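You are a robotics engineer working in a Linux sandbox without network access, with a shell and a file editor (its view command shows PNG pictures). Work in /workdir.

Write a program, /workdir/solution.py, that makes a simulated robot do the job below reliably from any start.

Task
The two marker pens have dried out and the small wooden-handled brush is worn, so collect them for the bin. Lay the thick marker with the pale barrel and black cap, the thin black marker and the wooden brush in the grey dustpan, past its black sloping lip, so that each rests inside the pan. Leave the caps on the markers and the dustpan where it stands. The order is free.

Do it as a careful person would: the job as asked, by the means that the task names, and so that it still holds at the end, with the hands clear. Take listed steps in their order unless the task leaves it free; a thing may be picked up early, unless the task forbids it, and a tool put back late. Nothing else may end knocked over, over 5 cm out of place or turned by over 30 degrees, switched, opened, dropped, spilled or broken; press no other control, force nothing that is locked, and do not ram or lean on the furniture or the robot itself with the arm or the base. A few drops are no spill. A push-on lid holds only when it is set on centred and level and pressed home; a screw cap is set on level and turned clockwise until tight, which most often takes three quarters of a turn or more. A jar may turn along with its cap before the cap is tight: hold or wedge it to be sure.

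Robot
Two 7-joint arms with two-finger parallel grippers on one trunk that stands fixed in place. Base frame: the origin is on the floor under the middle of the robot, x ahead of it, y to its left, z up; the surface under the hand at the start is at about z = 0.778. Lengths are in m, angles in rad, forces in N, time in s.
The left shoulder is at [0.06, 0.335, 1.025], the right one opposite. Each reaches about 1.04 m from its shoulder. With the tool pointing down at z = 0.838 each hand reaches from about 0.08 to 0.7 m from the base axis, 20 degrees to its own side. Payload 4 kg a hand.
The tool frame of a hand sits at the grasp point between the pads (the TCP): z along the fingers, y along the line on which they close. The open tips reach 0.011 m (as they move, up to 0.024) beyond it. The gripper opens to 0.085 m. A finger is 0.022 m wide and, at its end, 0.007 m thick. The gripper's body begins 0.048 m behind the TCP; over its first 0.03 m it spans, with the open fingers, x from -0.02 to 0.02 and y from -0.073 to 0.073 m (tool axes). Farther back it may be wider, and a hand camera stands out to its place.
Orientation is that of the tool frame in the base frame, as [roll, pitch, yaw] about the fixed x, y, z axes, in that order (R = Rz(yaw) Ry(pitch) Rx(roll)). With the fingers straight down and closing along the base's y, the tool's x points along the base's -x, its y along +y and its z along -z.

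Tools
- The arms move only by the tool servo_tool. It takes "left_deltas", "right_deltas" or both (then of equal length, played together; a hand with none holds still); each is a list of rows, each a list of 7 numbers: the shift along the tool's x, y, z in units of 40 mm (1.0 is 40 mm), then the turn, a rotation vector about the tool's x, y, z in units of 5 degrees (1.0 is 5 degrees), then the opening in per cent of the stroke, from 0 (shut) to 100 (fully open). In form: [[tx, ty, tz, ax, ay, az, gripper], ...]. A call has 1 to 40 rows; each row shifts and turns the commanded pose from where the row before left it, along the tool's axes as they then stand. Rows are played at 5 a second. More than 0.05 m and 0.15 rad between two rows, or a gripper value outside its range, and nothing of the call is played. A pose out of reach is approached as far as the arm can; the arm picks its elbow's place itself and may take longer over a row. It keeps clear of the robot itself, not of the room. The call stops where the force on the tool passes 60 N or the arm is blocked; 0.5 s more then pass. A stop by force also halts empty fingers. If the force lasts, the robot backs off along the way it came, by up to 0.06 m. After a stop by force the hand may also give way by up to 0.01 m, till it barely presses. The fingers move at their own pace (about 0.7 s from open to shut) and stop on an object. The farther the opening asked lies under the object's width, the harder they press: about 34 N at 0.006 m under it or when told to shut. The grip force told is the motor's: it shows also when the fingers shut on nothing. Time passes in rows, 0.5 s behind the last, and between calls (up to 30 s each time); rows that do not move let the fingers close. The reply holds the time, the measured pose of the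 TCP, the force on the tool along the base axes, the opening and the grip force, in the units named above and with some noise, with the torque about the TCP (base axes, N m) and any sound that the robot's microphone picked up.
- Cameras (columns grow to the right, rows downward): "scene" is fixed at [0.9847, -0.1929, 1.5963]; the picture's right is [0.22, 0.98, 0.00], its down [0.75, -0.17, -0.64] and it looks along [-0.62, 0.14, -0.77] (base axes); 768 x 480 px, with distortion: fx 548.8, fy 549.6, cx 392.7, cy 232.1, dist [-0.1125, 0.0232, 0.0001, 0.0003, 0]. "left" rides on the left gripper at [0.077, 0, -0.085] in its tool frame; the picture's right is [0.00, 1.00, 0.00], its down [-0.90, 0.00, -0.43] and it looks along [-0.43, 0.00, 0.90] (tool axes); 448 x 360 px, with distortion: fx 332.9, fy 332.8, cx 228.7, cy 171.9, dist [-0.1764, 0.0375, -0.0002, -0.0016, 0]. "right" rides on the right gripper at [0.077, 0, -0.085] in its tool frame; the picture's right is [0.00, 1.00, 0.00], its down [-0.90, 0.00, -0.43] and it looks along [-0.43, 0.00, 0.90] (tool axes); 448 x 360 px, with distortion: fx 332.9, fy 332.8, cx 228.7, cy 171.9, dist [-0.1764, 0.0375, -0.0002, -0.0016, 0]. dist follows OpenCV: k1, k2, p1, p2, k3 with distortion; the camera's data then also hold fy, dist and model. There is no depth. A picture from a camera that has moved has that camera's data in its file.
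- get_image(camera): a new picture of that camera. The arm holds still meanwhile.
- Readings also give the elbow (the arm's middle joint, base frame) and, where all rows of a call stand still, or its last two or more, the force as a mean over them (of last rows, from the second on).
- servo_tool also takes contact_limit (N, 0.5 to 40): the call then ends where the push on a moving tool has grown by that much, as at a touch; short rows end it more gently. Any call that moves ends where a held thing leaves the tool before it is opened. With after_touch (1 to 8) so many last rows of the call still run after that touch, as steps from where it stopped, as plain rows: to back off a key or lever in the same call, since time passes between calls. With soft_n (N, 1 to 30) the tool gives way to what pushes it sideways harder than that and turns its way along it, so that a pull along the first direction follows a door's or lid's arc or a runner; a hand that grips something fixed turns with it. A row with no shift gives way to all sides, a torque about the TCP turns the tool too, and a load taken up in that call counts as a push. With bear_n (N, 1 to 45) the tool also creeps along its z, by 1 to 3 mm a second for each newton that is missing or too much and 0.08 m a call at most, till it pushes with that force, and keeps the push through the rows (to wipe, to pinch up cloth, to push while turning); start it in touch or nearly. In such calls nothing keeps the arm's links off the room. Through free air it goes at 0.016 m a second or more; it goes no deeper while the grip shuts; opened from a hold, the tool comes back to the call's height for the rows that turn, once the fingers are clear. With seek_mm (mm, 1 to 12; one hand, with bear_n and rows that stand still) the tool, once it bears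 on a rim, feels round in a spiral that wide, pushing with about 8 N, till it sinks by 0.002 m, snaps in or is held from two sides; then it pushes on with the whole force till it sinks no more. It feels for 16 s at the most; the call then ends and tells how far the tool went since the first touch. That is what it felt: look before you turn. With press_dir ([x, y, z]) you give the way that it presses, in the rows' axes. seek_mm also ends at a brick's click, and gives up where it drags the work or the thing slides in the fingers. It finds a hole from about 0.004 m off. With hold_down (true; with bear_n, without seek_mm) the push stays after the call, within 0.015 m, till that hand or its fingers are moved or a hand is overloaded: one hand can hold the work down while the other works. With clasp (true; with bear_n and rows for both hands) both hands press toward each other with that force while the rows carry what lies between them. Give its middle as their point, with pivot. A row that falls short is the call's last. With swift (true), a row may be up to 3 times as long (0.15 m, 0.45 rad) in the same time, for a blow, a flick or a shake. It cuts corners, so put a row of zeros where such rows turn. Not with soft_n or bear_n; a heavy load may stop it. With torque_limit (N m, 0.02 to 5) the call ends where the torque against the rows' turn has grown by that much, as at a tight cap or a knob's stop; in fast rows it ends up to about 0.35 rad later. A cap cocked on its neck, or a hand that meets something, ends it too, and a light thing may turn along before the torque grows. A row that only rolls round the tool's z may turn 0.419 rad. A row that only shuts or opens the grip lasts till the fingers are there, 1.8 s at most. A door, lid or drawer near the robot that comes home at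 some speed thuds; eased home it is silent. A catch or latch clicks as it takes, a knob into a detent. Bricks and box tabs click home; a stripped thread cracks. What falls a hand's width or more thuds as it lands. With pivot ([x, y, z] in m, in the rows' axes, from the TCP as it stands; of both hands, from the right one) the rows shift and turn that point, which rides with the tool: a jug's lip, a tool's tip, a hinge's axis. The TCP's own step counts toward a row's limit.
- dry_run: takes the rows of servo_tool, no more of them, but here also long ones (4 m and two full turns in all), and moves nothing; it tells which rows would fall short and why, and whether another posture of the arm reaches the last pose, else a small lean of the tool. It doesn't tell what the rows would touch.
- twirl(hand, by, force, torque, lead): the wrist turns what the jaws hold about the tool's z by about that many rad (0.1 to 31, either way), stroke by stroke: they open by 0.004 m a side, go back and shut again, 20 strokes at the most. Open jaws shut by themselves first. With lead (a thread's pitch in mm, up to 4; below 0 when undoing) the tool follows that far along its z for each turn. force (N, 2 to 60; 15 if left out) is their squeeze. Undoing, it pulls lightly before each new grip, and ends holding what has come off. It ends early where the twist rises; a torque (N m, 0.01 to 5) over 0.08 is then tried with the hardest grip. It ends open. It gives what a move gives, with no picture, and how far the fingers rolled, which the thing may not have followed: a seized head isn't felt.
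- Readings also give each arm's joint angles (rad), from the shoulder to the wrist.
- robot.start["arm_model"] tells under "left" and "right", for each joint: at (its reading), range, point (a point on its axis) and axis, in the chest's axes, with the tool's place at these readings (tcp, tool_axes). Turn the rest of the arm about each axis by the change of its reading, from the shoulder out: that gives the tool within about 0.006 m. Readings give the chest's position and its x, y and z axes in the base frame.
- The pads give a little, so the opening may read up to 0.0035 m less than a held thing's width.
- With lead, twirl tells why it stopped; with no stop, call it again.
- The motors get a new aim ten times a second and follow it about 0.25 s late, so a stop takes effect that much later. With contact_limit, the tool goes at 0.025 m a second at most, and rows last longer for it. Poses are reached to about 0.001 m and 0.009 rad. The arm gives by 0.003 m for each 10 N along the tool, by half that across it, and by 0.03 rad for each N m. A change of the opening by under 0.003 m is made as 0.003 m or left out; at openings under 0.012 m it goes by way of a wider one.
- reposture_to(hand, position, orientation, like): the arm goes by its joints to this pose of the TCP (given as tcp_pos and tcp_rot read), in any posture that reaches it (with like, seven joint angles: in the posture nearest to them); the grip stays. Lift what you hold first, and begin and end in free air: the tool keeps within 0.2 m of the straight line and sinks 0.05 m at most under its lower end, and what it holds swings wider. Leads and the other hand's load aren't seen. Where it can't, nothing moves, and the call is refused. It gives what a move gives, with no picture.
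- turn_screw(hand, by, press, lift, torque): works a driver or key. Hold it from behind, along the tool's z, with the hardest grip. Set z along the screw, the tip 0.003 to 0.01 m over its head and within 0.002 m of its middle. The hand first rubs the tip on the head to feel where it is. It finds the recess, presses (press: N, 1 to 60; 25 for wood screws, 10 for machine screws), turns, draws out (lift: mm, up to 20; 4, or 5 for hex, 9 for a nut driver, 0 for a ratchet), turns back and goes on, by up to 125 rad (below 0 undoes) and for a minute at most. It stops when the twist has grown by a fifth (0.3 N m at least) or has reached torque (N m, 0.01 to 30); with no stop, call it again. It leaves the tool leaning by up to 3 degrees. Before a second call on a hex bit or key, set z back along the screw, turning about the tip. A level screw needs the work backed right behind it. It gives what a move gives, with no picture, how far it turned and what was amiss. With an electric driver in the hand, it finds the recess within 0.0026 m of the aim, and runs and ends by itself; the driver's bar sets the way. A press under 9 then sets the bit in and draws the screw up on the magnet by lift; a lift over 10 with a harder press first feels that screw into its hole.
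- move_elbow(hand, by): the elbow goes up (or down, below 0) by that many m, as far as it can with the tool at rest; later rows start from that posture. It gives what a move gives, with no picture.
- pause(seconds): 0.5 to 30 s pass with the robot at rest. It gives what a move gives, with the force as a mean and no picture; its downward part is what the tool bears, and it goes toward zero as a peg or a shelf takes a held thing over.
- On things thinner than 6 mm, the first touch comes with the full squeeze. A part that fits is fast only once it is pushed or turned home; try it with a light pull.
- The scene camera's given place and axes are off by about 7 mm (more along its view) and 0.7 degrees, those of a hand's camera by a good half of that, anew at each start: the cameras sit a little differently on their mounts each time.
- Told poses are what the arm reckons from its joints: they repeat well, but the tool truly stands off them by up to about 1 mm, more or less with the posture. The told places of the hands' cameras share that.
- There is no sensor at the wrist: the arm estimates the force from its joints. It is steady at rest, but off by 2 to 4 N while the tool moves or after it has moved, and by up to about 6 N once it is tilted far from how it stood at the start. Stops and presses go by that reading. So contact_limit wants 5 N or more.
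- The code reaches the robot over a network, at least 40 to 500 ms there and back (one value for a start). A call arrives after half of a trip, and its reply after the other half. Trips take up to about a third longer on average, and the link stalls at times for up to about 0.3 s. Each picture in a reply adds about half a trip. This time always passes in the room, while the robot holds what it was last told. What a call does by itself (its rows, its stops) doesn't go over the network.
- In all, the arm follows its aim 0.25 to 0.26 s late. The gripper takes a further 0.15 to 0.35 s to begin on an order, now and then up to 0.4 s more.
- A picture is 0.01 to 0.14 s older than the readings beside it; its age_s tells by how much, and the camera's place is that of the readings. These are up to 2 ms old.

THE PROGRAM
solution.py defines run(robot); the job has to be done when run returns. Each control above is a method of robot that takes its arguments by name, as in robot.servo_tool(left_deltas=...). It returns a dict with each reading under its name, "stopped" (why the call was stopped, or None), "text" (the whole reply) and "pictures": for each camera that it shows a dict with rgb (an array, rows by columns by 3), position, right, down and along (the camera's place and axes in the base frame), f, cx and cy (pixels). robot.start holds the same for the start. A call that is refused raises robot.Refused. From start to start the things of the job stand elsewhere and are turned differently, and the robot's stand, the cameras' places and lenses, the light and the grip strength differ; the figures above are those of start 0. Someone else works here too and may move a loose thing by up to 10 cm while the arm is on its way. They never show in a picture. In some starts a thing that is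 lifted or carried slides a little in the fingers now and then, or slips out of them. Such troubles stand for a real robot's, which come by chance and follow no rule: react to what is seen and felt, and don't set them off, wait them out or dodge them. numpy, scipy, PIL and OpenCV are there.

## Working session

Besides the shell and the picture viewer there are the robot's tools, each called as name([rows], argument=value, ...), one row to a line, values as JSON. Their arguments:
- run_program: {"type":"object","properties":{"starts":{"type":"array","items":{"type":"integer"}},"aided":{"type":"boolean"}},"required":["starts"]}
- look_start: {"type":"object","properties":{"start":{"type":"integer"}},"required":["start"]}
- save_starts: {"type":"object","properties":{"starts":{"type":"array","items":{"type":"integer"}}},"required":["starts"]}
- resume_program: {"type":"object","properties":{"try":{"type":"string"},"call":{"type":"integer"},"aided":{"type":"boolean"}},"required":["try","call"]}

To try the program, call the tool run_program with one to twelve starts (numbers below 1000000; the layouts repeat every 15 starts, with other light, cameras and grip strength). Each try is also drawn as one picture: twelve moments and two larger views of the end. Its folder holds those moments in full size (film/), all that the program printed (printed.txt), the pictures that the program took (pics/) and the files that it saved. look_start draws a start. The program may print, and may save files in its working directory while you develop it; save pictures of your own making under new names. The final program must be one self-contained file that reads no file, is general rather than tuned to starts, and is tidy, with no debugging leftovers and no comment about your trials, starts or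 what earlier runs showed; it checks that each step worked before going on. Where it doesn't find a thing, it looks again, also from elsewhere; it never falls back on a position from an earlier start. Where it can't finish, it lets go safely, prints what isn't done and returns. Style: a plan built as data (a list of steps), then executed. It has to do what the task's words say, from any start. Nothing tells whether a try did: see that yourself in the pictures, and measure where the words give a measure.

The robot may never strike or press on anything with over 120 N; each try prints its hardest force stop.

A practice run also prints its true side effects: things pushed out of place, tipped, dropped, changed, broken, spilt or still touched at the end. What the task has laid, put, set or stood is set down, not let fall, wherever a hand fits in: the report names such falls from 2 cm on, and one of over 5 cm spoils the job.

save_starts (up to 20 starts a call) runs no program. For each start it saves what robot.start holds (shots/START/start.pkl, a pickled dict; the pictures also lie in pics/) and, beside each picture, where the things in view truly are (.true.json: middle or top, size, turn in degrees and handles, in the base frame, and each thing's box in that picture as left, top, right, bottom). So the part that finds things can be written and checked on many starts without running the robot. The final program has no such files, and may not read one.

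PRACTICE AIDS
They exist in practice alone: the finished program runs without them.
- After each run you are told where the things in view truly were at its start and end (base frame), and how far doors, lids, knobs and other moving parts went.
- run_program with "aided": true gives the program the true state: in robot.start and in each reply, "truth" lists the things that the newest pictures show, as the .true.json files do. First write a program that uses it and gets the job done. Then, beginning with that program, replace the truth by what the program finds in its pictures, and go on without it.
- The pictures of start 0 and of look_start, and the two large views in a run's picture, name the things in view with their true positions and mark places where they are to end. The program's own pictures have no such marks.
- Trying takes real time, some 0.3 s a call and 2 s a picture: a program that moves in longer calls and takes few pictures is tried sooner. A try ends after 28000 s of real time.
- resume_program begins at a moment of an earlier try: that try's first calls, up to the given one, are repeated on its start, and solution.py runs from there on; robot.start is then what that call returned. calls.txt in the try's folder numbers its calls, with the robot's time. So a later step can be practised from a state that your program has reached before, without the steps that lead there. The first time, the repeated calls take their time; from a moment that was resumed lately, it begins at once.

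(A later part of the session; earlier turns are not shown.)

```bash
cd /workdir && wc -l src/* && cat src/f_job.py
```

```text
  229 src/a_shapes.py
  320 src/b_vision.py
  215 src/c_world.py
  333 src/d_planning.py
   85 src/e_arm.py
  274 src/f_job.py
 1456 total


# ---------------------------------------------------------------- the job

def lookout(x, y, z, lean, yaw):
    return np.array([x, y, z, 0, np.radians(lean), np.radians(yaw)])


# Poses from which the hands' cameras cover the table, a second set of them, and the hands' places of rest.
LOOKOUTS = [("left", lookout(0.47, 0.3, 1.16, -4, 25)), ("right", lookout(0.4, -0.22, 1.14, 12, -10)),
            ("left", lookout(0.44, 0.12, 1.12, 8, 5)), ("left", lookout(0.59, 0.13, 1.09, 0, 80))]
OTHER_LOOKOUTS = [("left", lookout(0.55, 0.3, 1.12, 15, 180)), ("left", lookout(0.5, 0.0, 1.1, 15, 240)),
                  ("right", lookout(0.56, -0.2, 1.1, 10, -80)), ("right", lookout(0.42, -0.42, 1.14, 15, -170))]
HOME = dict(LOOKOUTS[:2])
PARKED = {"left": lookout(0.36, 0.62, 1.15, 0, 100), "right": lookout(0.36, -0.62, 1.15, 0, -100)}
TRIES = 9  # how often the steps for one thing may fail before it is given up


class Job:
    """The steps of the plan. Each checks its own outcome and raises Trouble if it is not as it should be."""

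    def __init__(self, robot):
        self.robot, self.readings = robot, dict(robot.start)
        self.arms = {hand: Arm(robot, hand, self.readings) for hand in SIDE}
        self.arm = self.arms["left"]
        self.world = World()
        self.move = self.place = None
        self.seen = {}
        self.laid, self.out_of_reach = set(), set()
        self.missed = {shape: [] for shape in WANTED}

    @property
    def done(self):
        """What has been laid in the pan and is still there. What has fallen into it is laid anew if it can be."""
        return {shape for shape in self.laid | self.out_of_reach if self.world.in_pan(shape)}

    # -------- looking

    def picture(self, camera):
        picture = self.robot.get_image(camera=camera)["pictures"][camera]
        return self.world.view(camera, picture, dict(self.readings))

    def look(self, camera):
        """Check the things against a new picture; returns whether all are still where they were."""
        held = self.move.grip.carried(self.move.thing, self.arm.pose) if self.arm.holding else None
        before = self.world.others(held and held.shape)
        self.seen = self.world.follow(self.picture(camera), held)
        return all(self.world.things[thing.shape].offset_from(thing) < 0.008 for thing in before)

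    def found(self, shape):
        if shape not in self.world.things:
            raise Trouble(f"the {shape.name} is nowhere to be seen")
        return self.world.things[shape]

    def in_sight(self, shape):
        """Where the last picture by itself puts a thing."""
        if not self.seen.get(shape):
            raise Trouble(f"the {shape.name} is not seen where it was")
        return self.seen[shape].thing

    # -------- getting about

    def way_to(self, goal):
        """A clear way for the hand; with a load, a low one that leaves it room to sag in the fingers."""
        arm, move, world = self.arm, self.move, self.world
        points = np.vstack(hand_points(arm.gap))
        if not arm.holding:
            return find_way(arm.hand, arm.pose, goal, points, Room(world), 0.03, height=world.table + CRUISE)
        load = move.grip.load(move.thing)
        keel = move.grip.in_hand(move.thing, move.thing.to_base(block((-0.05, 0, 0.05), [0], [0])) - move.thing.rest_height * UP)
        return find_way(arm.hand, arm.pose, goal, np.vstack([points, load + SAG * UP]), Room(world, move.thing.shape),
                        0.018, toll=lambda at, axes: world.hazard(at[..., None, :] + keel @ axes.T).mean(axis=-1))

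    def go_watching(self, goal):
        """Go there leg by leg with a look after each; returns False as soon as something has been moved."""
        way = self.way_to(goal)
        for leg in np.array_split(way, -(-len(way) // 16)):
            self.arm.follow(leg)
            if not self.look("scene"):
                return False
        return self.look(self.arm.hand)

    def use(self, hand, room=np.inf):
        """Work with this hand from now on; the other gets out of the way unless it leaves this much room."""
        self.arm = self.arms["left" if hand == "right" else "right"]
        pose, parked = self.arm.pose, PARKED[self.arm.hand]
        if SIDE[self.arm.hand] * pose[1] < room and np.linalg.norm((pose - parked)[:3]) > 0.02:
            self.arm.follow(self.way_to(parked))
        self.arm = self.arms[hand]

    # -------- the steps

    def free_hand(self):
        """Put down whatever is held, on a bare spot if there is one, and draw back."""
        arm = self.arm
        if arm.holding:
            self.move.places = places_on_table
            try:
                self.carry(self.move.thing.shape)
            except Trouble as trouble:
                print("Putting it down on the spot:", trouble)
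        if arm.holding:
            arm.feel_down(raised(arm.pose, self.world.table - arm.pose[2]))
            self.let_go()
        arm.follow(self.way_to(HOME[arm.hand]))

    def survey(self):
        """Look over the whole table, and from other places too if something is missing."""
        views = []
        for lookouts in (LOOKOUTS, OTHER_LOOKOUTS):
            for count, (hand, pose) in enumerate(lookouts):
                self.use(hand, room=0.33 - SIDE[hand] * pose[1])
                self.arm.follow(self.way_to(pose))
                if pose is HOME[hand]:
                    self.arm.straighten()
                if self.arm.opening < STROKE:
                    self.arm.open(STROKE)
                views += [self.picture(camera) for camera in ([hand, "scene"] if count == 1 else [hand])]
            self.world.survey(views)
            if all(shape in self.world.things for shape in (PAN, *TALL, *WANTED)):
                break
        self.found(PAN)

    def reach(self, shape):
        """Bring a hand over the thing, following it if it is moved meanwhile."""
        for _ in range(5):
            thing = self.found(shape)
            try:
                self.move = move = choose_move(thing, self.world, self.missed[shape])
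            except Trouble:
                self.out_of_reach.add(shape)
                raise
            self.use(move.hand)
            opening = move.grip.width + PLAY
            if opening > self.arm.gap + 0.005 and self.arm.pose[2] < self.world.table + CRUISE:
                self.arm.follow(self.way_to(HOME[move.hand]))
            self.arm.open(opening)
            if self.go_watching(raised(move.grip.pose_for(move.thing), HOVER)):
                return
        raise Trouble(f"things round the {shape.name} keep moving")

    def grip(self, shape):
        """Line up on the thing by the hand's camera, feel for what it lies on, and shut the fingers."""
        arm, world, grip = self.arm, self.world, self.move.grip
        arm.follow([raised(wound(arm.hand, grip.pose_for(self.in_sight(shape))), shape.hover)], step=0.012)
        if not self.look(arm.hand):
            raise Trouble(f"something near the {shape.name} has been moved")
        self.move.thing = thing = self.in_sight(shape)
        pose = wound(arm.hand, grip.pose_for(thing))
        arm.follow([raised(pose, shape.hover - 0.003)], step=0.005)
        floor = world.floor_under(placed(fingertip(arm.gap) * UP, pose))
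        propped_up = lowest(pose, arm.gap) - shape.spare > floor + 0.006
        deepest = raised(pose, -shape.spare - (0.004 if propped_up else 0.009))
        self.missed[shape].append(grip)
        if arm.feel_down(deepest):
            if arm.pose[2] - pose[2] > 0.007:
                raise Trouble(f"the fingers met something before they were round the {shape.name}")
            if abs(grip.roll) > 0.15:  # the lower finger rises as it shuts
                arm.open(grip.width + 0.005)
                arm.rise(0.002)
                arm.feel_down(deepest)
            error = lowest(arm.pose, arm.gap) - floor
            if floor == world.table and abs(error) < 0.005 and not propped_up:
                world.table_prior = (world.table + error, 0.0007)
            arm.rise(fingertip(grip.width) - fingertip(arm.gap) + shape.spare)
        arm.open(0)
        if not arm.holding or abs(arm.gap - grip.width) > 0.005:
            arm.open(grip.width + PLAY)
            raise Trouble(f"the fingers did not shut on the {shape.name} as they should")
        self.missed[shape].clear()
        self.laid.discard(shape)
        self.out_of_reach.discard(shape)

    def lift(self, shape):
        self.arm.rise(CARRY, step=0.006)
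        self.check_hold(shape)

    def check_hold(self, shape):
        if not self.arm.holding:
            raise Trouble(f"the {shape.name} has slipped out")

    def carry(self, shape):
        """Bring the thing over a free place, choosing again if something is moved meanwhile."""
        move, world = self.move, self.world
        for _ in range(5):
            places = move.places(move.thing, world)
            _, self.place = best_place(move.hand, move.grip, move.thing, places, Room(world, shape))
            if self.place is None:
                raise Trouble(f"no free place for the {shape.name} is in reach")
            arrived = self.go_watching(raised(move.grip.pose_for(self.place), CARRY))
            self.check_hold(shape)
            if arrived:
                return
        raise Trouble("things round the place keep moving")

    def set_down(self, shape):
        """Lower the thing until it bears, and let go."""
        pose = wound(self.arm.hand, self.move.grip.pose_for(self.place))
        touched = self.arm.feel_down(raised(pose, -0.01))
        self.check_hold(shape)
        if not touched or self.arm.pose[2] - pose[2] > CARRY - 0.004:
            raise Trouble(f"the {shape.name} did not come to rest where it should")
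        self.let_go()
        self.world.put(self.place)
        self.laid.add(shape)

    def let_go(self):
        self.arm.open(max(self.arm.gap, self.move.grip.width) + RELEASE)
        self.arm.rise(0.065)

    def confirm(self, shape):
        """See that the thing has stayed where it was laid."""
        self.look(self.arm.hand)
        self.in_sight(shape)
        if self.move.places is places_in_pan and not self.world.in_pan(shape):
            raise Trouble(f"the {shape.name} does not lie inside the pan")

    def inspect(self):
        """Take the hand away, and see from above that the pan and what was laid in it are in place."""
        self.arm.follow(self.way_to(HOME[self.arm.hand]))
        self.look("scene")
        from_afar = self.seen
        self.use("right", room=0.2)
        self.arm.follow(self.way_to(lookout(*self.found(PAN).position + 0.25 * UP, 12, -40)))
        self.look("right")
        for shape in (PAN, *self.done):
            if not from_afar.get(shape):
                self.in_sight(shape)


# ---------------------------------------------------------------- the plan

BEGIN = [Job.free_hand, Job.survey]
FOR_EACH_THING = [Job.reach, Job.grip, Job.lift, Job.carry, Job.set_down, Job.confirm]
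FINISH = [Job.inspect]


def make_plan(shapes):
    """The steps that bring these things into the pan, each as a method of Job and the thing it is about."""
    return ([(step, ()) for step in BEGIN]
            + [(step, (shape,)) for shape in shapes for step in FOR_EACH_THING]
            + [(step, ()) for step in FINISH])


def execute(job, plan):
    """Make the steps that are still needed; returns the one that failed, if any did."""
    settled = set()
    for step, about in plan:
        if step is FOR_EACH_THING[0]:
            settled = job.done
        if settled.intersection(about):
            continue
        try:
            step(job, *about)
        except (Trouble, job.robot.Refused) as trouble:
            print(f"{step.__name__}: {trouble}")
            return step, about
    return None


def run(robot):
    job, failures = Job(robot), Counter()
    for _ in range(TRIES * len(WANTED)):
        shapes = [shape for shape in WANTED if failures[shape,] < TRIES]
        shapes.sort(key=lambda shape: failures[shape,] // 3 + (shape not in job.world.things))
        failed = execute(job, make_plan(shapes))
        if failed:
            failures[failed[1]] += 1
        if failures[()] == TRIES or not failed and job.done.issuperset(shapes):
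            break
    if failed:
        execute(job, [(Job.free_hand, ())])
    missing = [shape.name for shape in WANTED if not job.world.in_pan(shape)]
    print(f"Not in the dustpan: {', '.join(missing)}." if missing else "Both markers and the brush lie in the dustpan.")
```

```bash
cd /workdir && cat src/c_world.py && cat dbg.py && cat ev.sh sm.sh sq.sh build.sh
```

```text
# ---------------------------------------------------------------- what is known of the table

def depth_in(mask):
    """How many cells each cell lies inside the mask."""
    return cv2.distanceTransform(mask.astype(np.uint8), cv2.DIST_L2, 5)


class World:
    """Where the things, the table's top and the cameras are, as far as the pictures have shown."""
    CELL = 0.008

    def __init__(self):
        self.table, self.table_prior = 0.78, (0.78, 0.015)
        self.mounts = {camera: np.zeros(6) for camera in ("scene", "left", "right")}
        self.things = {}
        self.record = []
        self.finger_sightings = {"left": [], "right": []}
        self.clutter = np.zeros((0, 3))
        self.bare = self.inland = None

    def view(self, camera, picture, readings):
        """A new view; the open fingers in it tell how a hand's camera sits."""
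        view = View(camera, picture, readings, self.mounts[camera], self.table, self.things.get(PAN))
        if camera != "scene" and readings[camera + "_grip_width"] > 0.07:
            pads, links = (thing_at(shape, *view.tool(camera))
                           for shape in finger_shapes(readings[camera + "_grip_width"]))
            sighting = sight(view, pads, [links], np.repeat([0.005, 1e-5], 3), (24, 14, 7, 3), view.frame)
            if sighting.score > 0.6:
                kept = self.finger_sightings[camera] + [replace(sighting, thing=pads)]
                self.finger_sightings[camera] = sorted(kept, key=lambda s: -s.score)[:3]
        return view

    def others(self, shape):
        return [thing for thing in self.things.values() if thing.shape is not shape]

    def floor_under(self, position):
        """The height of the pan's floor where this position is over it, else that of the table."""
        if PAN in self.things:
            x, y, _ = self.things[PAN].to_own(position)
            if PAN_BACK < x < 0.1335 and abs(y) < PAN_SIDE:
                return self.table + np.interp(x, [PAN_LIP, 0.092, 0.1335], [PAN_FLOOR, 0.0075, 0.001])
        return self.table

    def in_pan(self, shape):
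        """Whether all of it lies inside the pan, past the lip."""
        if shape not in self.things or PAN not in self.things:
            return False
        x, y, _ = self.things[PAN].to_own(self.things[shape].to_base(shape.corners)).T
        return PAN_BACK - 0.008 < x.min() and x.max() < PAN_LIP - 0.004 and abs(y).max() < PAN_SIDE + 0.004

    def lift_of(self, thing):
        """How far it lies above where it would rest."""
        floor = self.floor_under(thing.position) if thing.shape in WANTED else self.table
        return thing.pose[2] - floor - thing.rest_height

    def adjust(self):
        """Fit all poses, the table's height and the cameras' mounts to all sightings at once."""
        mount_at = {camera: 1 + 6 * k + np.arange(6) for k, camera in enumerate(self.mounts)}
        pose_at = [19 + 6 * k + np.arange(6) for k in range(len(self.record))]
        size = 19 + 6 * len(self.record)
        fingers = sum(self.finger_sightings.values(), [])
        views = {s.view for s in fingers + [s for thing in self.record for s in thing.sightings]}

        def add(columns, slopes, misfit, scale):
            slopes, misfit = np.array(slopes) / np.reshape(scale, (-1, 1)), np.array(misfit) / scale
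            normal[np.ix_(columns, columns)] += slopes.T @ slopes
            gradient[columns] += slopes.T @ misfit

        for spread in (20, 6, 3, 2, 2):
            normal, gradient = np.zeros((size, size)), np.zeros(size)
            add([0], [[1]], [self.table - self.table_prior[0]], self.table_prior[1])
            for camera, columns in mount_at.items():
                add(columns, np.eye(6), self.mounts[camera],
                    np.repeat([0.007, 0.01] if camera == "scene" else [0.003, 0.005], 3))
            for sighting in fingers:
                misfit, _, by_mount = sighting.equations(sighting.thing, spread)
                add(mount_at[sighting.view.camera], by_mount, misfit, 4.0)
            for thing, columns in zip(self.record, pose_at):
                lift, pitch = self.lift_of(thing), thing.pose[4]
                wanted, slack = thing.shape in WANTED, spread / 2 if len(thing.sightings) > 1 else 1
                add(columns, np.eye(6), np.zeros(6), np.array([0.1, 0.1, 0.1, 1e-5, 1, 1]))
                add([0, columns[2]], [[-1, 1]], [lift], np.hypot(0.001 * slack, lift / 2) if wanted else 0.0005)
                add([columns[4]], [[1]], [pitch], np.hypot(0.01 * slack, pitch / 2) if wanted else 1e-4)
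                for sighting in thing.sightings:
                    misfit, by_pose, by_mount = sighting.equations(thing, spread)
                    pixels_per_m = sighting.view.lens[0, 0] / np.linalg.norm(thing.position - sighting.view.position)
                    add(np.r_[columns, mount_at[sighting.view.camera]], np.hstack([by_pose, by_mount]), misfit,
                        np.hypot(2.0, 0.003 * pixels_per_m))
            step = np.linalg.solve(normal, gradient)
            self.table -= step[0]
            for camera, columns in mount_at.items():
                self.mounts[camera] -= step[columns]
            for thing, columns in zip(self.record, pose_at):
                thing.pose -= step[columns]
            for view in views:
                view.remount()

    def settle(self, sightings):
        """Take a thing to be where these sightings show it."""
        best = max(sightings, key=lambda s: s.evidence)
        self.put(Thing(best.thing.shape, best.thing.pose.copy(), [s for s in sightings if s.evidence > 0.02]))

    def put(self, thing):
        self.things[thing.shape] = thing
        self.record.append(thing)

    def follow(self, view, held):
        """Check each thing against a new view, and search it for those that are gone.

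        Returns the sighting of each shape that should be in sight, or None where it is not.
        """
        if held:
            self.things[held.shape] = held
        seen = {}
        for thing in self.others(held and held.shape):
            shape = thing.shape
            sighting = sight(view, thing, self.others(shape), LYING, NARROW if view.camera == "scene" else WIDE)
            if sighting.edges.visible < 0.3:
                continue
            if sighting.score > 0.6 and sighting.thing.offset_from(thing) < 0.005 + abs(self.lift_of(thing)) / 2:
                thing.sightings = thing.sightings[:4] + thing.sightings[4:][-3:] + [sighting]
                seen[shape] = sighting
                continue
            expected = sighting.edges.visible > 0.5
            if sighting.evidence < 0.2:
                sighting = (self.search(shape, [view]) or [sighting])[0]
            if sighting.evidence > PROOF:
                self.settle([sighting])
                seen[shape] = sighting
            elif expected:
                seen[shape] = None
        self.adjust()
        return seen

    def search(self, shape, views):
        """The sightings of the likeliest place for a shape in these views; none if it is not there."""
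        others = self.others(shape)
        taken = [thing for thing in others if thing.shape in WANTED]
        last_seen = [thing for thing in self.record if thing.shape is shape][-1:]
        found = [sight(view, guess, others, UNSURE, NEAR if shape.barrel else WIDE)
                 for view in views for guess in (*last_seen, *guesses(view, shape, self.table, others))]
        found = [s for s in found if s.evidence > 0.03 and not any(s.thing.lies_along(thing) for thing in taken)]
        tried, best = [], []
        for first in sorted(found, key=lambda s: -s.evidence):
            guess = first.thing
            if len(tried) == 4 or any(guess.offset_from(t) < 0.02 and abs(guess.pose[3] - t.pose[3]) < 1 for t in tried):
                continue
            tried.append(guess)
            near = [s for s in found if s.thing.offset_from(guess) < (0.06 if s.evidence > 0.15 else 0.02)
                    and abs(s.thing.pose[3] - guess.pose[3]) < 1]
            near += [sight(view, guess, others, UNSURE, WIDE) for view in views if view is not first.view]
            sightings = [max((s for s in near if s.view is view), key=lambda s: s.evidence) for view in views]
            if weight_of(sightings) > max(weight_of(best), PROOF):
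                best = sightings
        return best

    def survey(self, views):
        """Find everything afresh in views that cover the table; of lookalikes, the surest one first."""
        self.adjust()
        self.things = {}
        for shapes in map(list, LOOKALIKES):
            while shapes:
                for view in views:
                    view.remount()
                sightings = max((self.search(shape, views) for shape in shapes), key=weight_of)
                if not sightings:
                    break
                shapes.remove(sightings[0].thing.shape)
                self.settle(sightings)
                self.adjust()
        for _ in range(2):
            for thing in self.things.values():
                if thing.shape in WANTED:
                    again = [sight(view, thing, self.others(thing.shape), LOOSE, NEAR) for view in views]
                    thing.sightings = [s for s in again if s.evidence > 0.02] or thing.sightings
            self.adjust()
        self.map_clutter(views)

    def map_clutter(self, views):
        """Carve out where boots and other brown things may stand, and note where the table is bare and ends."""
        cell, heights = self.CELL, np.arange(0.008, 0.17, 0.008)
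        brown = free = seen = bare = covered = 0
        for view in views:
            lightness, warmth, greenness = np.moveaxis(cv2.GaussianBlur(view.colour, (0, 0), 1), 2, 0)
            low = view.outline([thing for thing in self.things.values() if thing.shape not in TALL])
            clear = (view.clear > 0) & ~view.outline([thing for thing in self.things.values() if thing.shape in TALL])
            warm = (warmth > 0.12) & ~low
            empty = low | ~(warm | ((lightness < 0.3) & (warmth > -0.1)))
            white = (lightness > 0.6) & (abs(warmth) < 0.15) & (abs(greenness) < 0.1) & ~low
            masks = np.dstack([warm & clear, empty & clear, clear, white & clear]).astype(np.float32)
            layers = np.array([view.from_above(masks, self.table + height, cell) for height in heights]) > 0.5
            brown, free, seen = brown + layers[..., 0], free + layers[..., 1], seen + layers[..., 2]
            bare, covered = bare + layers[0, ..., 3], covered + layers[0, ..., 2]
        solid = (brown > 0) & (free == 0) & (seen > 1)
        for k in range(1, len(solid)):
            solid[k] &= cv2.dilate(solid[k - 1].astype(np.uint8), np.ones((3, 3), np.uint8)) > 0
        level, row, column = np.nonzero(solid)
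        self.clutter = np.column_stack([AREA[0] + cell * np.column_stack([column, row]), self.table + heights[level]])
        self.bare = cell * depth_in(2 * bare > covered)
        top = (self.bare > 0.02).astype(np.uint8)
        spots = [(thing.position[:2] - AREA[0]) / cell for thing in self.things.values()]
        spots = np.vstack([np.argwhere(top)[:, ::-1], *spots]).astype(np.int32)
        if len(spots):
            cv2.fillConvexPoly(top, cv2.convexHull(spots), 1)
        self.inland = cell * np.minimum(depth_in(cv2.dilate(top, np.ones((5, 5)))), 3 * depth_in(~solid[2]))

    def hazard(self, points):
        """A cost for carrying something where it would fall far, or come to lie out of the fingers' reach."""
        bare, inland = (pick(image, (points[..., :2] - AREA[0]) / self.CELL) for image in (self.bare, self.inland))
        x, y, z = np.moveaxis(self.things[PAN].to_own(points), -1, 0)
        over_pan = (PAN_BACK - 0.015 < x) & (x < PAN_LIP + 0.03) & (abs(y) < PAN_SIDE + 0.015)
        return (np.interp(inland, [0, 0.04, 0.1], [25, 4, 0]) + np.interp(bare, [0, 0.05], [1.5, 0])
                + over_pan * (np.interp(z, [0.043, 0.055, 0.1], [0, 3, 5]) + np.interp(x, [-0.05, -0.025], [12, 0])))


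# ======== debugging wrapper
import pickle as _pk, time as _tm, traceback as _tb
_NAMES={'thick marker':'thick marker','thin marker':'thin marker','suede brush':'brush','mobile phone':'phone','earbud case':'earbud case','drinking bottle':'bottle','vacuum flask':'flask'}
def _truth_of(things,T):
    for t in things:
        if 'top' in t and t['name']=='dustpan': T['dustpan']=np.r_[t['top'][:2],t['top'][2]-.005,np.radians(t['yaw'])]
        n=_NAMES.get(t['name'])
        if not n: continue
        c=np.array(t['centre']); y=np.radians(t.get('yaw') or 0); pitch=np.radians(t.get('tilt') or 0)
        if 'marker' in n:
            cap=[u for u in things if u['name']==n+' cap']
            if not cap: continue
            d=np.array(cap[0]['centre'])-c; y0=np.arctan2(d[1],d[0]); y=min((y+np.pi/2,y-np.pi/2),key=lambda a:-np.cos(a-y0))
            if np.cos(y-y0)<.9995: y=y0
            c=c+.005*np.array([np.cos(y),np.sin(y),0]); pitch=-np.arcsin(d[2]/np.linalg.norm(d))
        if n in('phone','earbud case'): y+=np.pi/2
        if n in('phone','earbud case','bottle','flask'): c[2]=t['foot_top_z'][0]
        T[n]=np.r_[c,y,pitch]
    return T
DROPS=0; SEED=0
class _Spy:
    def __init__(s,r): s.r=r; s.start=r.start; s.Refused=r.Refused; s.log=[('start',{},r.start)]; s.f=open('ev.txt','w'); s.T={}; s.looks=[]; s.job=None; s.t=0; s.count=None; s.drops=Counter(); s.rng=np.random.default_rng(SEED+int(1e4*r.start["left_tcp_pos"][0])); s.tr(r.start)
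    def p(s,*a): print('%6.1f'%s.t,*a,file=s.f,flush=True)
    def tr(s,r):
        old=dict(s.T); _truth_of(r.get('truth',[]),s.T); j=s.job
        for n,v in s.T.items():
            if j and j.arm.opening==0 and j.move.thing.shape.name==n:
                h=j.arm.hand
                if h+'_tcp_pos' in r and v is not old.get(n): s.p('      held',np.round(1000*(v[:3]-r[h+'_tcp_pos'])@rotation(*r[h+'_tcp_rot'])),'pitch %.0f'%np.degrees(v[4]),'height %.0f'%(1000*(v[2]-s.T['dustpan'][2])))
            elif n in old and np.linalg.norm((v-old[n])[:3])>.003: s.p('   MOVED',n,np.round(old[n],3),np.round(v,3))
    def __getattr__(s,name):
        def f(**k):
            j=s.job; cut=False
            if DROPS and name=='servo_tool' and s.count is not None and j.arm.holding:
                key=j.arm.hand+'_deltas'; rows=k[key]
                if s.count<len(rows):
                    rows=[list(q) for q in (rows+[[0]*7]*4)[:s.count+3]]
                    for q in rows[s.count:]: q[6]=float(100*(j.arm.gap+.008)/.085)
                    s.r.servo_tool(**{key:rows}); k={key:[[0]*6+[rows[-1][6]]]*3}; cut=True; s.count=None; j.arm.opening=j.arm.gap+.008
                else: s.count-=len(rows)
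            r=getattr(s.r,name)(**k)
            if cut: r['stopped']='TEST DROP'
            s.log.append((name,k,r)); s.t=r.get('time_s',s.t)
            if name!='get_image':
                h=k.get('hand') or ('left' if 'left_deltas' in k else 'right')
                s.p('    ',name[:5],h[0],len(k.get(h+'_deltas',[])),r[h+'_tcp_pos'],'F',r[h+'_force'],'g',r[h+'_grip_width'],r[h+'_grasp_force'],'q',np.round(r[h+'_joint angles'],1).tolist(),(r['stopped'] or '')[:100],[(q,r[q]) for q in r if q not in s.start and 'allow' not in q and 'mean' not in q and 'stopped' not in q] or '')
            s.tr(r); return r
        return f
_run=run
def run(robot):
    np.set_printoptions(precision=3,suppress=True,linewidth=200)
    spy=_Spy(robot); undo=[]
    def hook(o,n,f):
        g=getattr(o,n); undo.append((o,n,g))
        def w(*a,**k): return f(g,*a,**k)
        w.__name__=n; setattr(o,n,w)
    def err(t):
        v=spy.T.get(t.shape.name)
        return '' if v is None else '/e%.1f'%(1000*t.offset_from(Thing(t.shape,np.r_[v[:3],0,0,v[3]])))
    def step(g,j,*a):
        spy.job=j; spy.p(g.__name__.upper(),*[x.name for x in a],'call',len(spy.log))
        try: r=g(j,*a)
        except Exception as e: spy.p('  TROUBLE',g.__name__,e); raise
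        if g.__name__=='survey' and 'dustpan' in spy.T: D=Thing(PAN,np.r_[spy.T['dustpan'][:3],0,0,spy.T['dustpan'][3]]); spy.p('  truly',*['%s %s %.0f p%.0f'%(q.name[:5],np.round(1000*D.to_own(v[:3])).astype(int),np.degrees(wrap(v[3]-D.pose[5])),np.degrees(v[4])) for q in WANTED for v in [spy.T.get(q.name)] if v is not None and j.move and j.move.thing.shape is q])
        if g.__name__=='survey': spy.p('  found',*['%s%s'%(t.shape.name[:5],err(t) or np.round(t.pose[[0,1,5]],3)) for t in j.world.things.values()],'table %.4f'%j.world.table,spy.T.get('dustpan',[0,0,''])[2])
        if g.__name__=='reach': m=j.move; spy.p('  move',m.hand,m.places.__name__,'along',m.grip.along,'w %.4f'%m.grip.width,np.degrees([m.grip.flip,m.grip.lean,m.grip.roll]),'clear',[Room(j.world,m.thing.shape).clearance(placed(p,m.grip.pose_for(m.thing)))*1000 for p in hand_points(m.grip.width+PLAY)])
        if g.__name__=='grip': spy.p('  table',j.world.table_prior)
        if g.__name__=='confirm': P=j.world.things[PAN]; t=j.world.things[a[0]]; spy.p('  lies',P.to_own(t.position),np.degrees(wrap(t.pose[5]-P.pose[5])).round())
        return r
    for n in 'survey reach grip lift carry set_down confirm inspect free_hand'.split(): hook(Job,n,step)
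    for l in (BEGIN,FOR_EACH_THING,FINISH): l[:]=[getattr(Job,f.__name__) for f in l]
    def follow(g,w,view,held):
        spy.looks.append((len(spy.log)-1,view.camera,view.readings,w.table,{c:m.copy() for c,m in w.mounts.items()},{q.name:t.pose.copy() for q,t in w.things.items()},held and (held.shape.name,held.pose),dict(spy.T)))
        old=dict(w.things); t0=_tm.process_time(); r=g(w,view,held)
        spy.p('   look',view.camera,'#%d'%(len(spy.log)-1),*['%s %.2f/%.1f%s%s'%(q.name[:5],s.score,s.edges.visible,err(s.thing),' NEW%.0f'%(1000*w.things[q].offset_from(old[q])) if w.things[q] is not old[q] and not (held and held.shape is q) else '') if s else 'LOST:'+q.name[:5] for q,s in r.items()],'cpu %.1f'%(_tm.process_time()-t0)); return r
    hook(World,'follow',follow)
    def way_to(g,j,goal):
        w=g(j,goal); spy.count=None
        if j.arm.holding and spy.drops[j.move.thing.shape]<DROPS and len(w)>6:
            spy.drops[j.move.thing.shape]+=1; P=np.array([j.world.things[PAN].to_own(j.move.grip.carried(j.move.thing,p).position) for p in w]); pr=np.where((abs(P[:,0]-.027)<.14)&(abs(P[:,1])<.16),1,.8); pr[-2:]=0; k=int(spy.rng.choice(len(w),p=pr/pr.sum())); spy.count=sum(steps_between(a,b,.03,.11) for a,b in zip([j.arm.pose]+w[:k],w))+k//14
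        return w
    hook(Job,'way_to',way_to)
    try: _run(spy)
    except Exception: _tb.print_exc(); spy.p(_tb.format_exc())
    finally:
        spy.p('END cpu %.0f'%_tm.process_time())
        for o,n,g in undo: setattr(o,n,g)
        _pk.dump(spy.looks,open('looks.pkl','wb'))
        if not hasattr(type(robot),'replaying'): _pk.dump(spy.log,open('log.pkl','wb'))
sed -e 's/\[("[a-z]* joints allow[^)]*)\]//' -e 's/ F \[[^]]*\]//' runs/$1/ev.txt
for r in "$@"; do echo == $r; sh ev.sh $r | grep "truly \|found\| move \|MOVED\|TROUBLE\|NEW[0-9][0-9]\|Error" | sed -e 's/ cpu.*//' -e 's/\(dustp\|bottl\|flask\|phone\|earbu\) [0-9.]*\/[0-9.]*\/e[0-9]\.[0-9] \([^N]\)/\2/g' -e 's/\(dustp\|bottl\|flask\|phone\|earbu\) [0-9.]*\/[0-9.]*\/e[0-9]\.[0-9] \([^N]\)/\2/g' | cut -c1-170; done
for r in "$@"; do echo == $r; sh ev.sh $r | grep "truly [a-z]\|found\| move \|TROUBLE\|Error" | grep -v "TEST DROP" | sed -e 's/\(dustp\|bottl\|flask\|phone\|earbu\|brush\|thick\|thin \)\/e[0-4]\.[0-9] /+/g' -e 's/table 0.*//' -e 's/places_in_pan //' -e 's/0000000000*[0-9]//' | grep -v "found ++++++++" | cut -c1-120; done
cat src/[a-z]_*.py > sol_dev.py
if [ "$1" = final ]; then cp sol_dev.py solution.py; elif [ "$1" = debug ]; then sed "s/^DROPS=0; SEED=0/DROPS=${2:-0}; SEED=${3:-0}/" dbg.py | cat sol_dev.py - > solution.py; fi
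```

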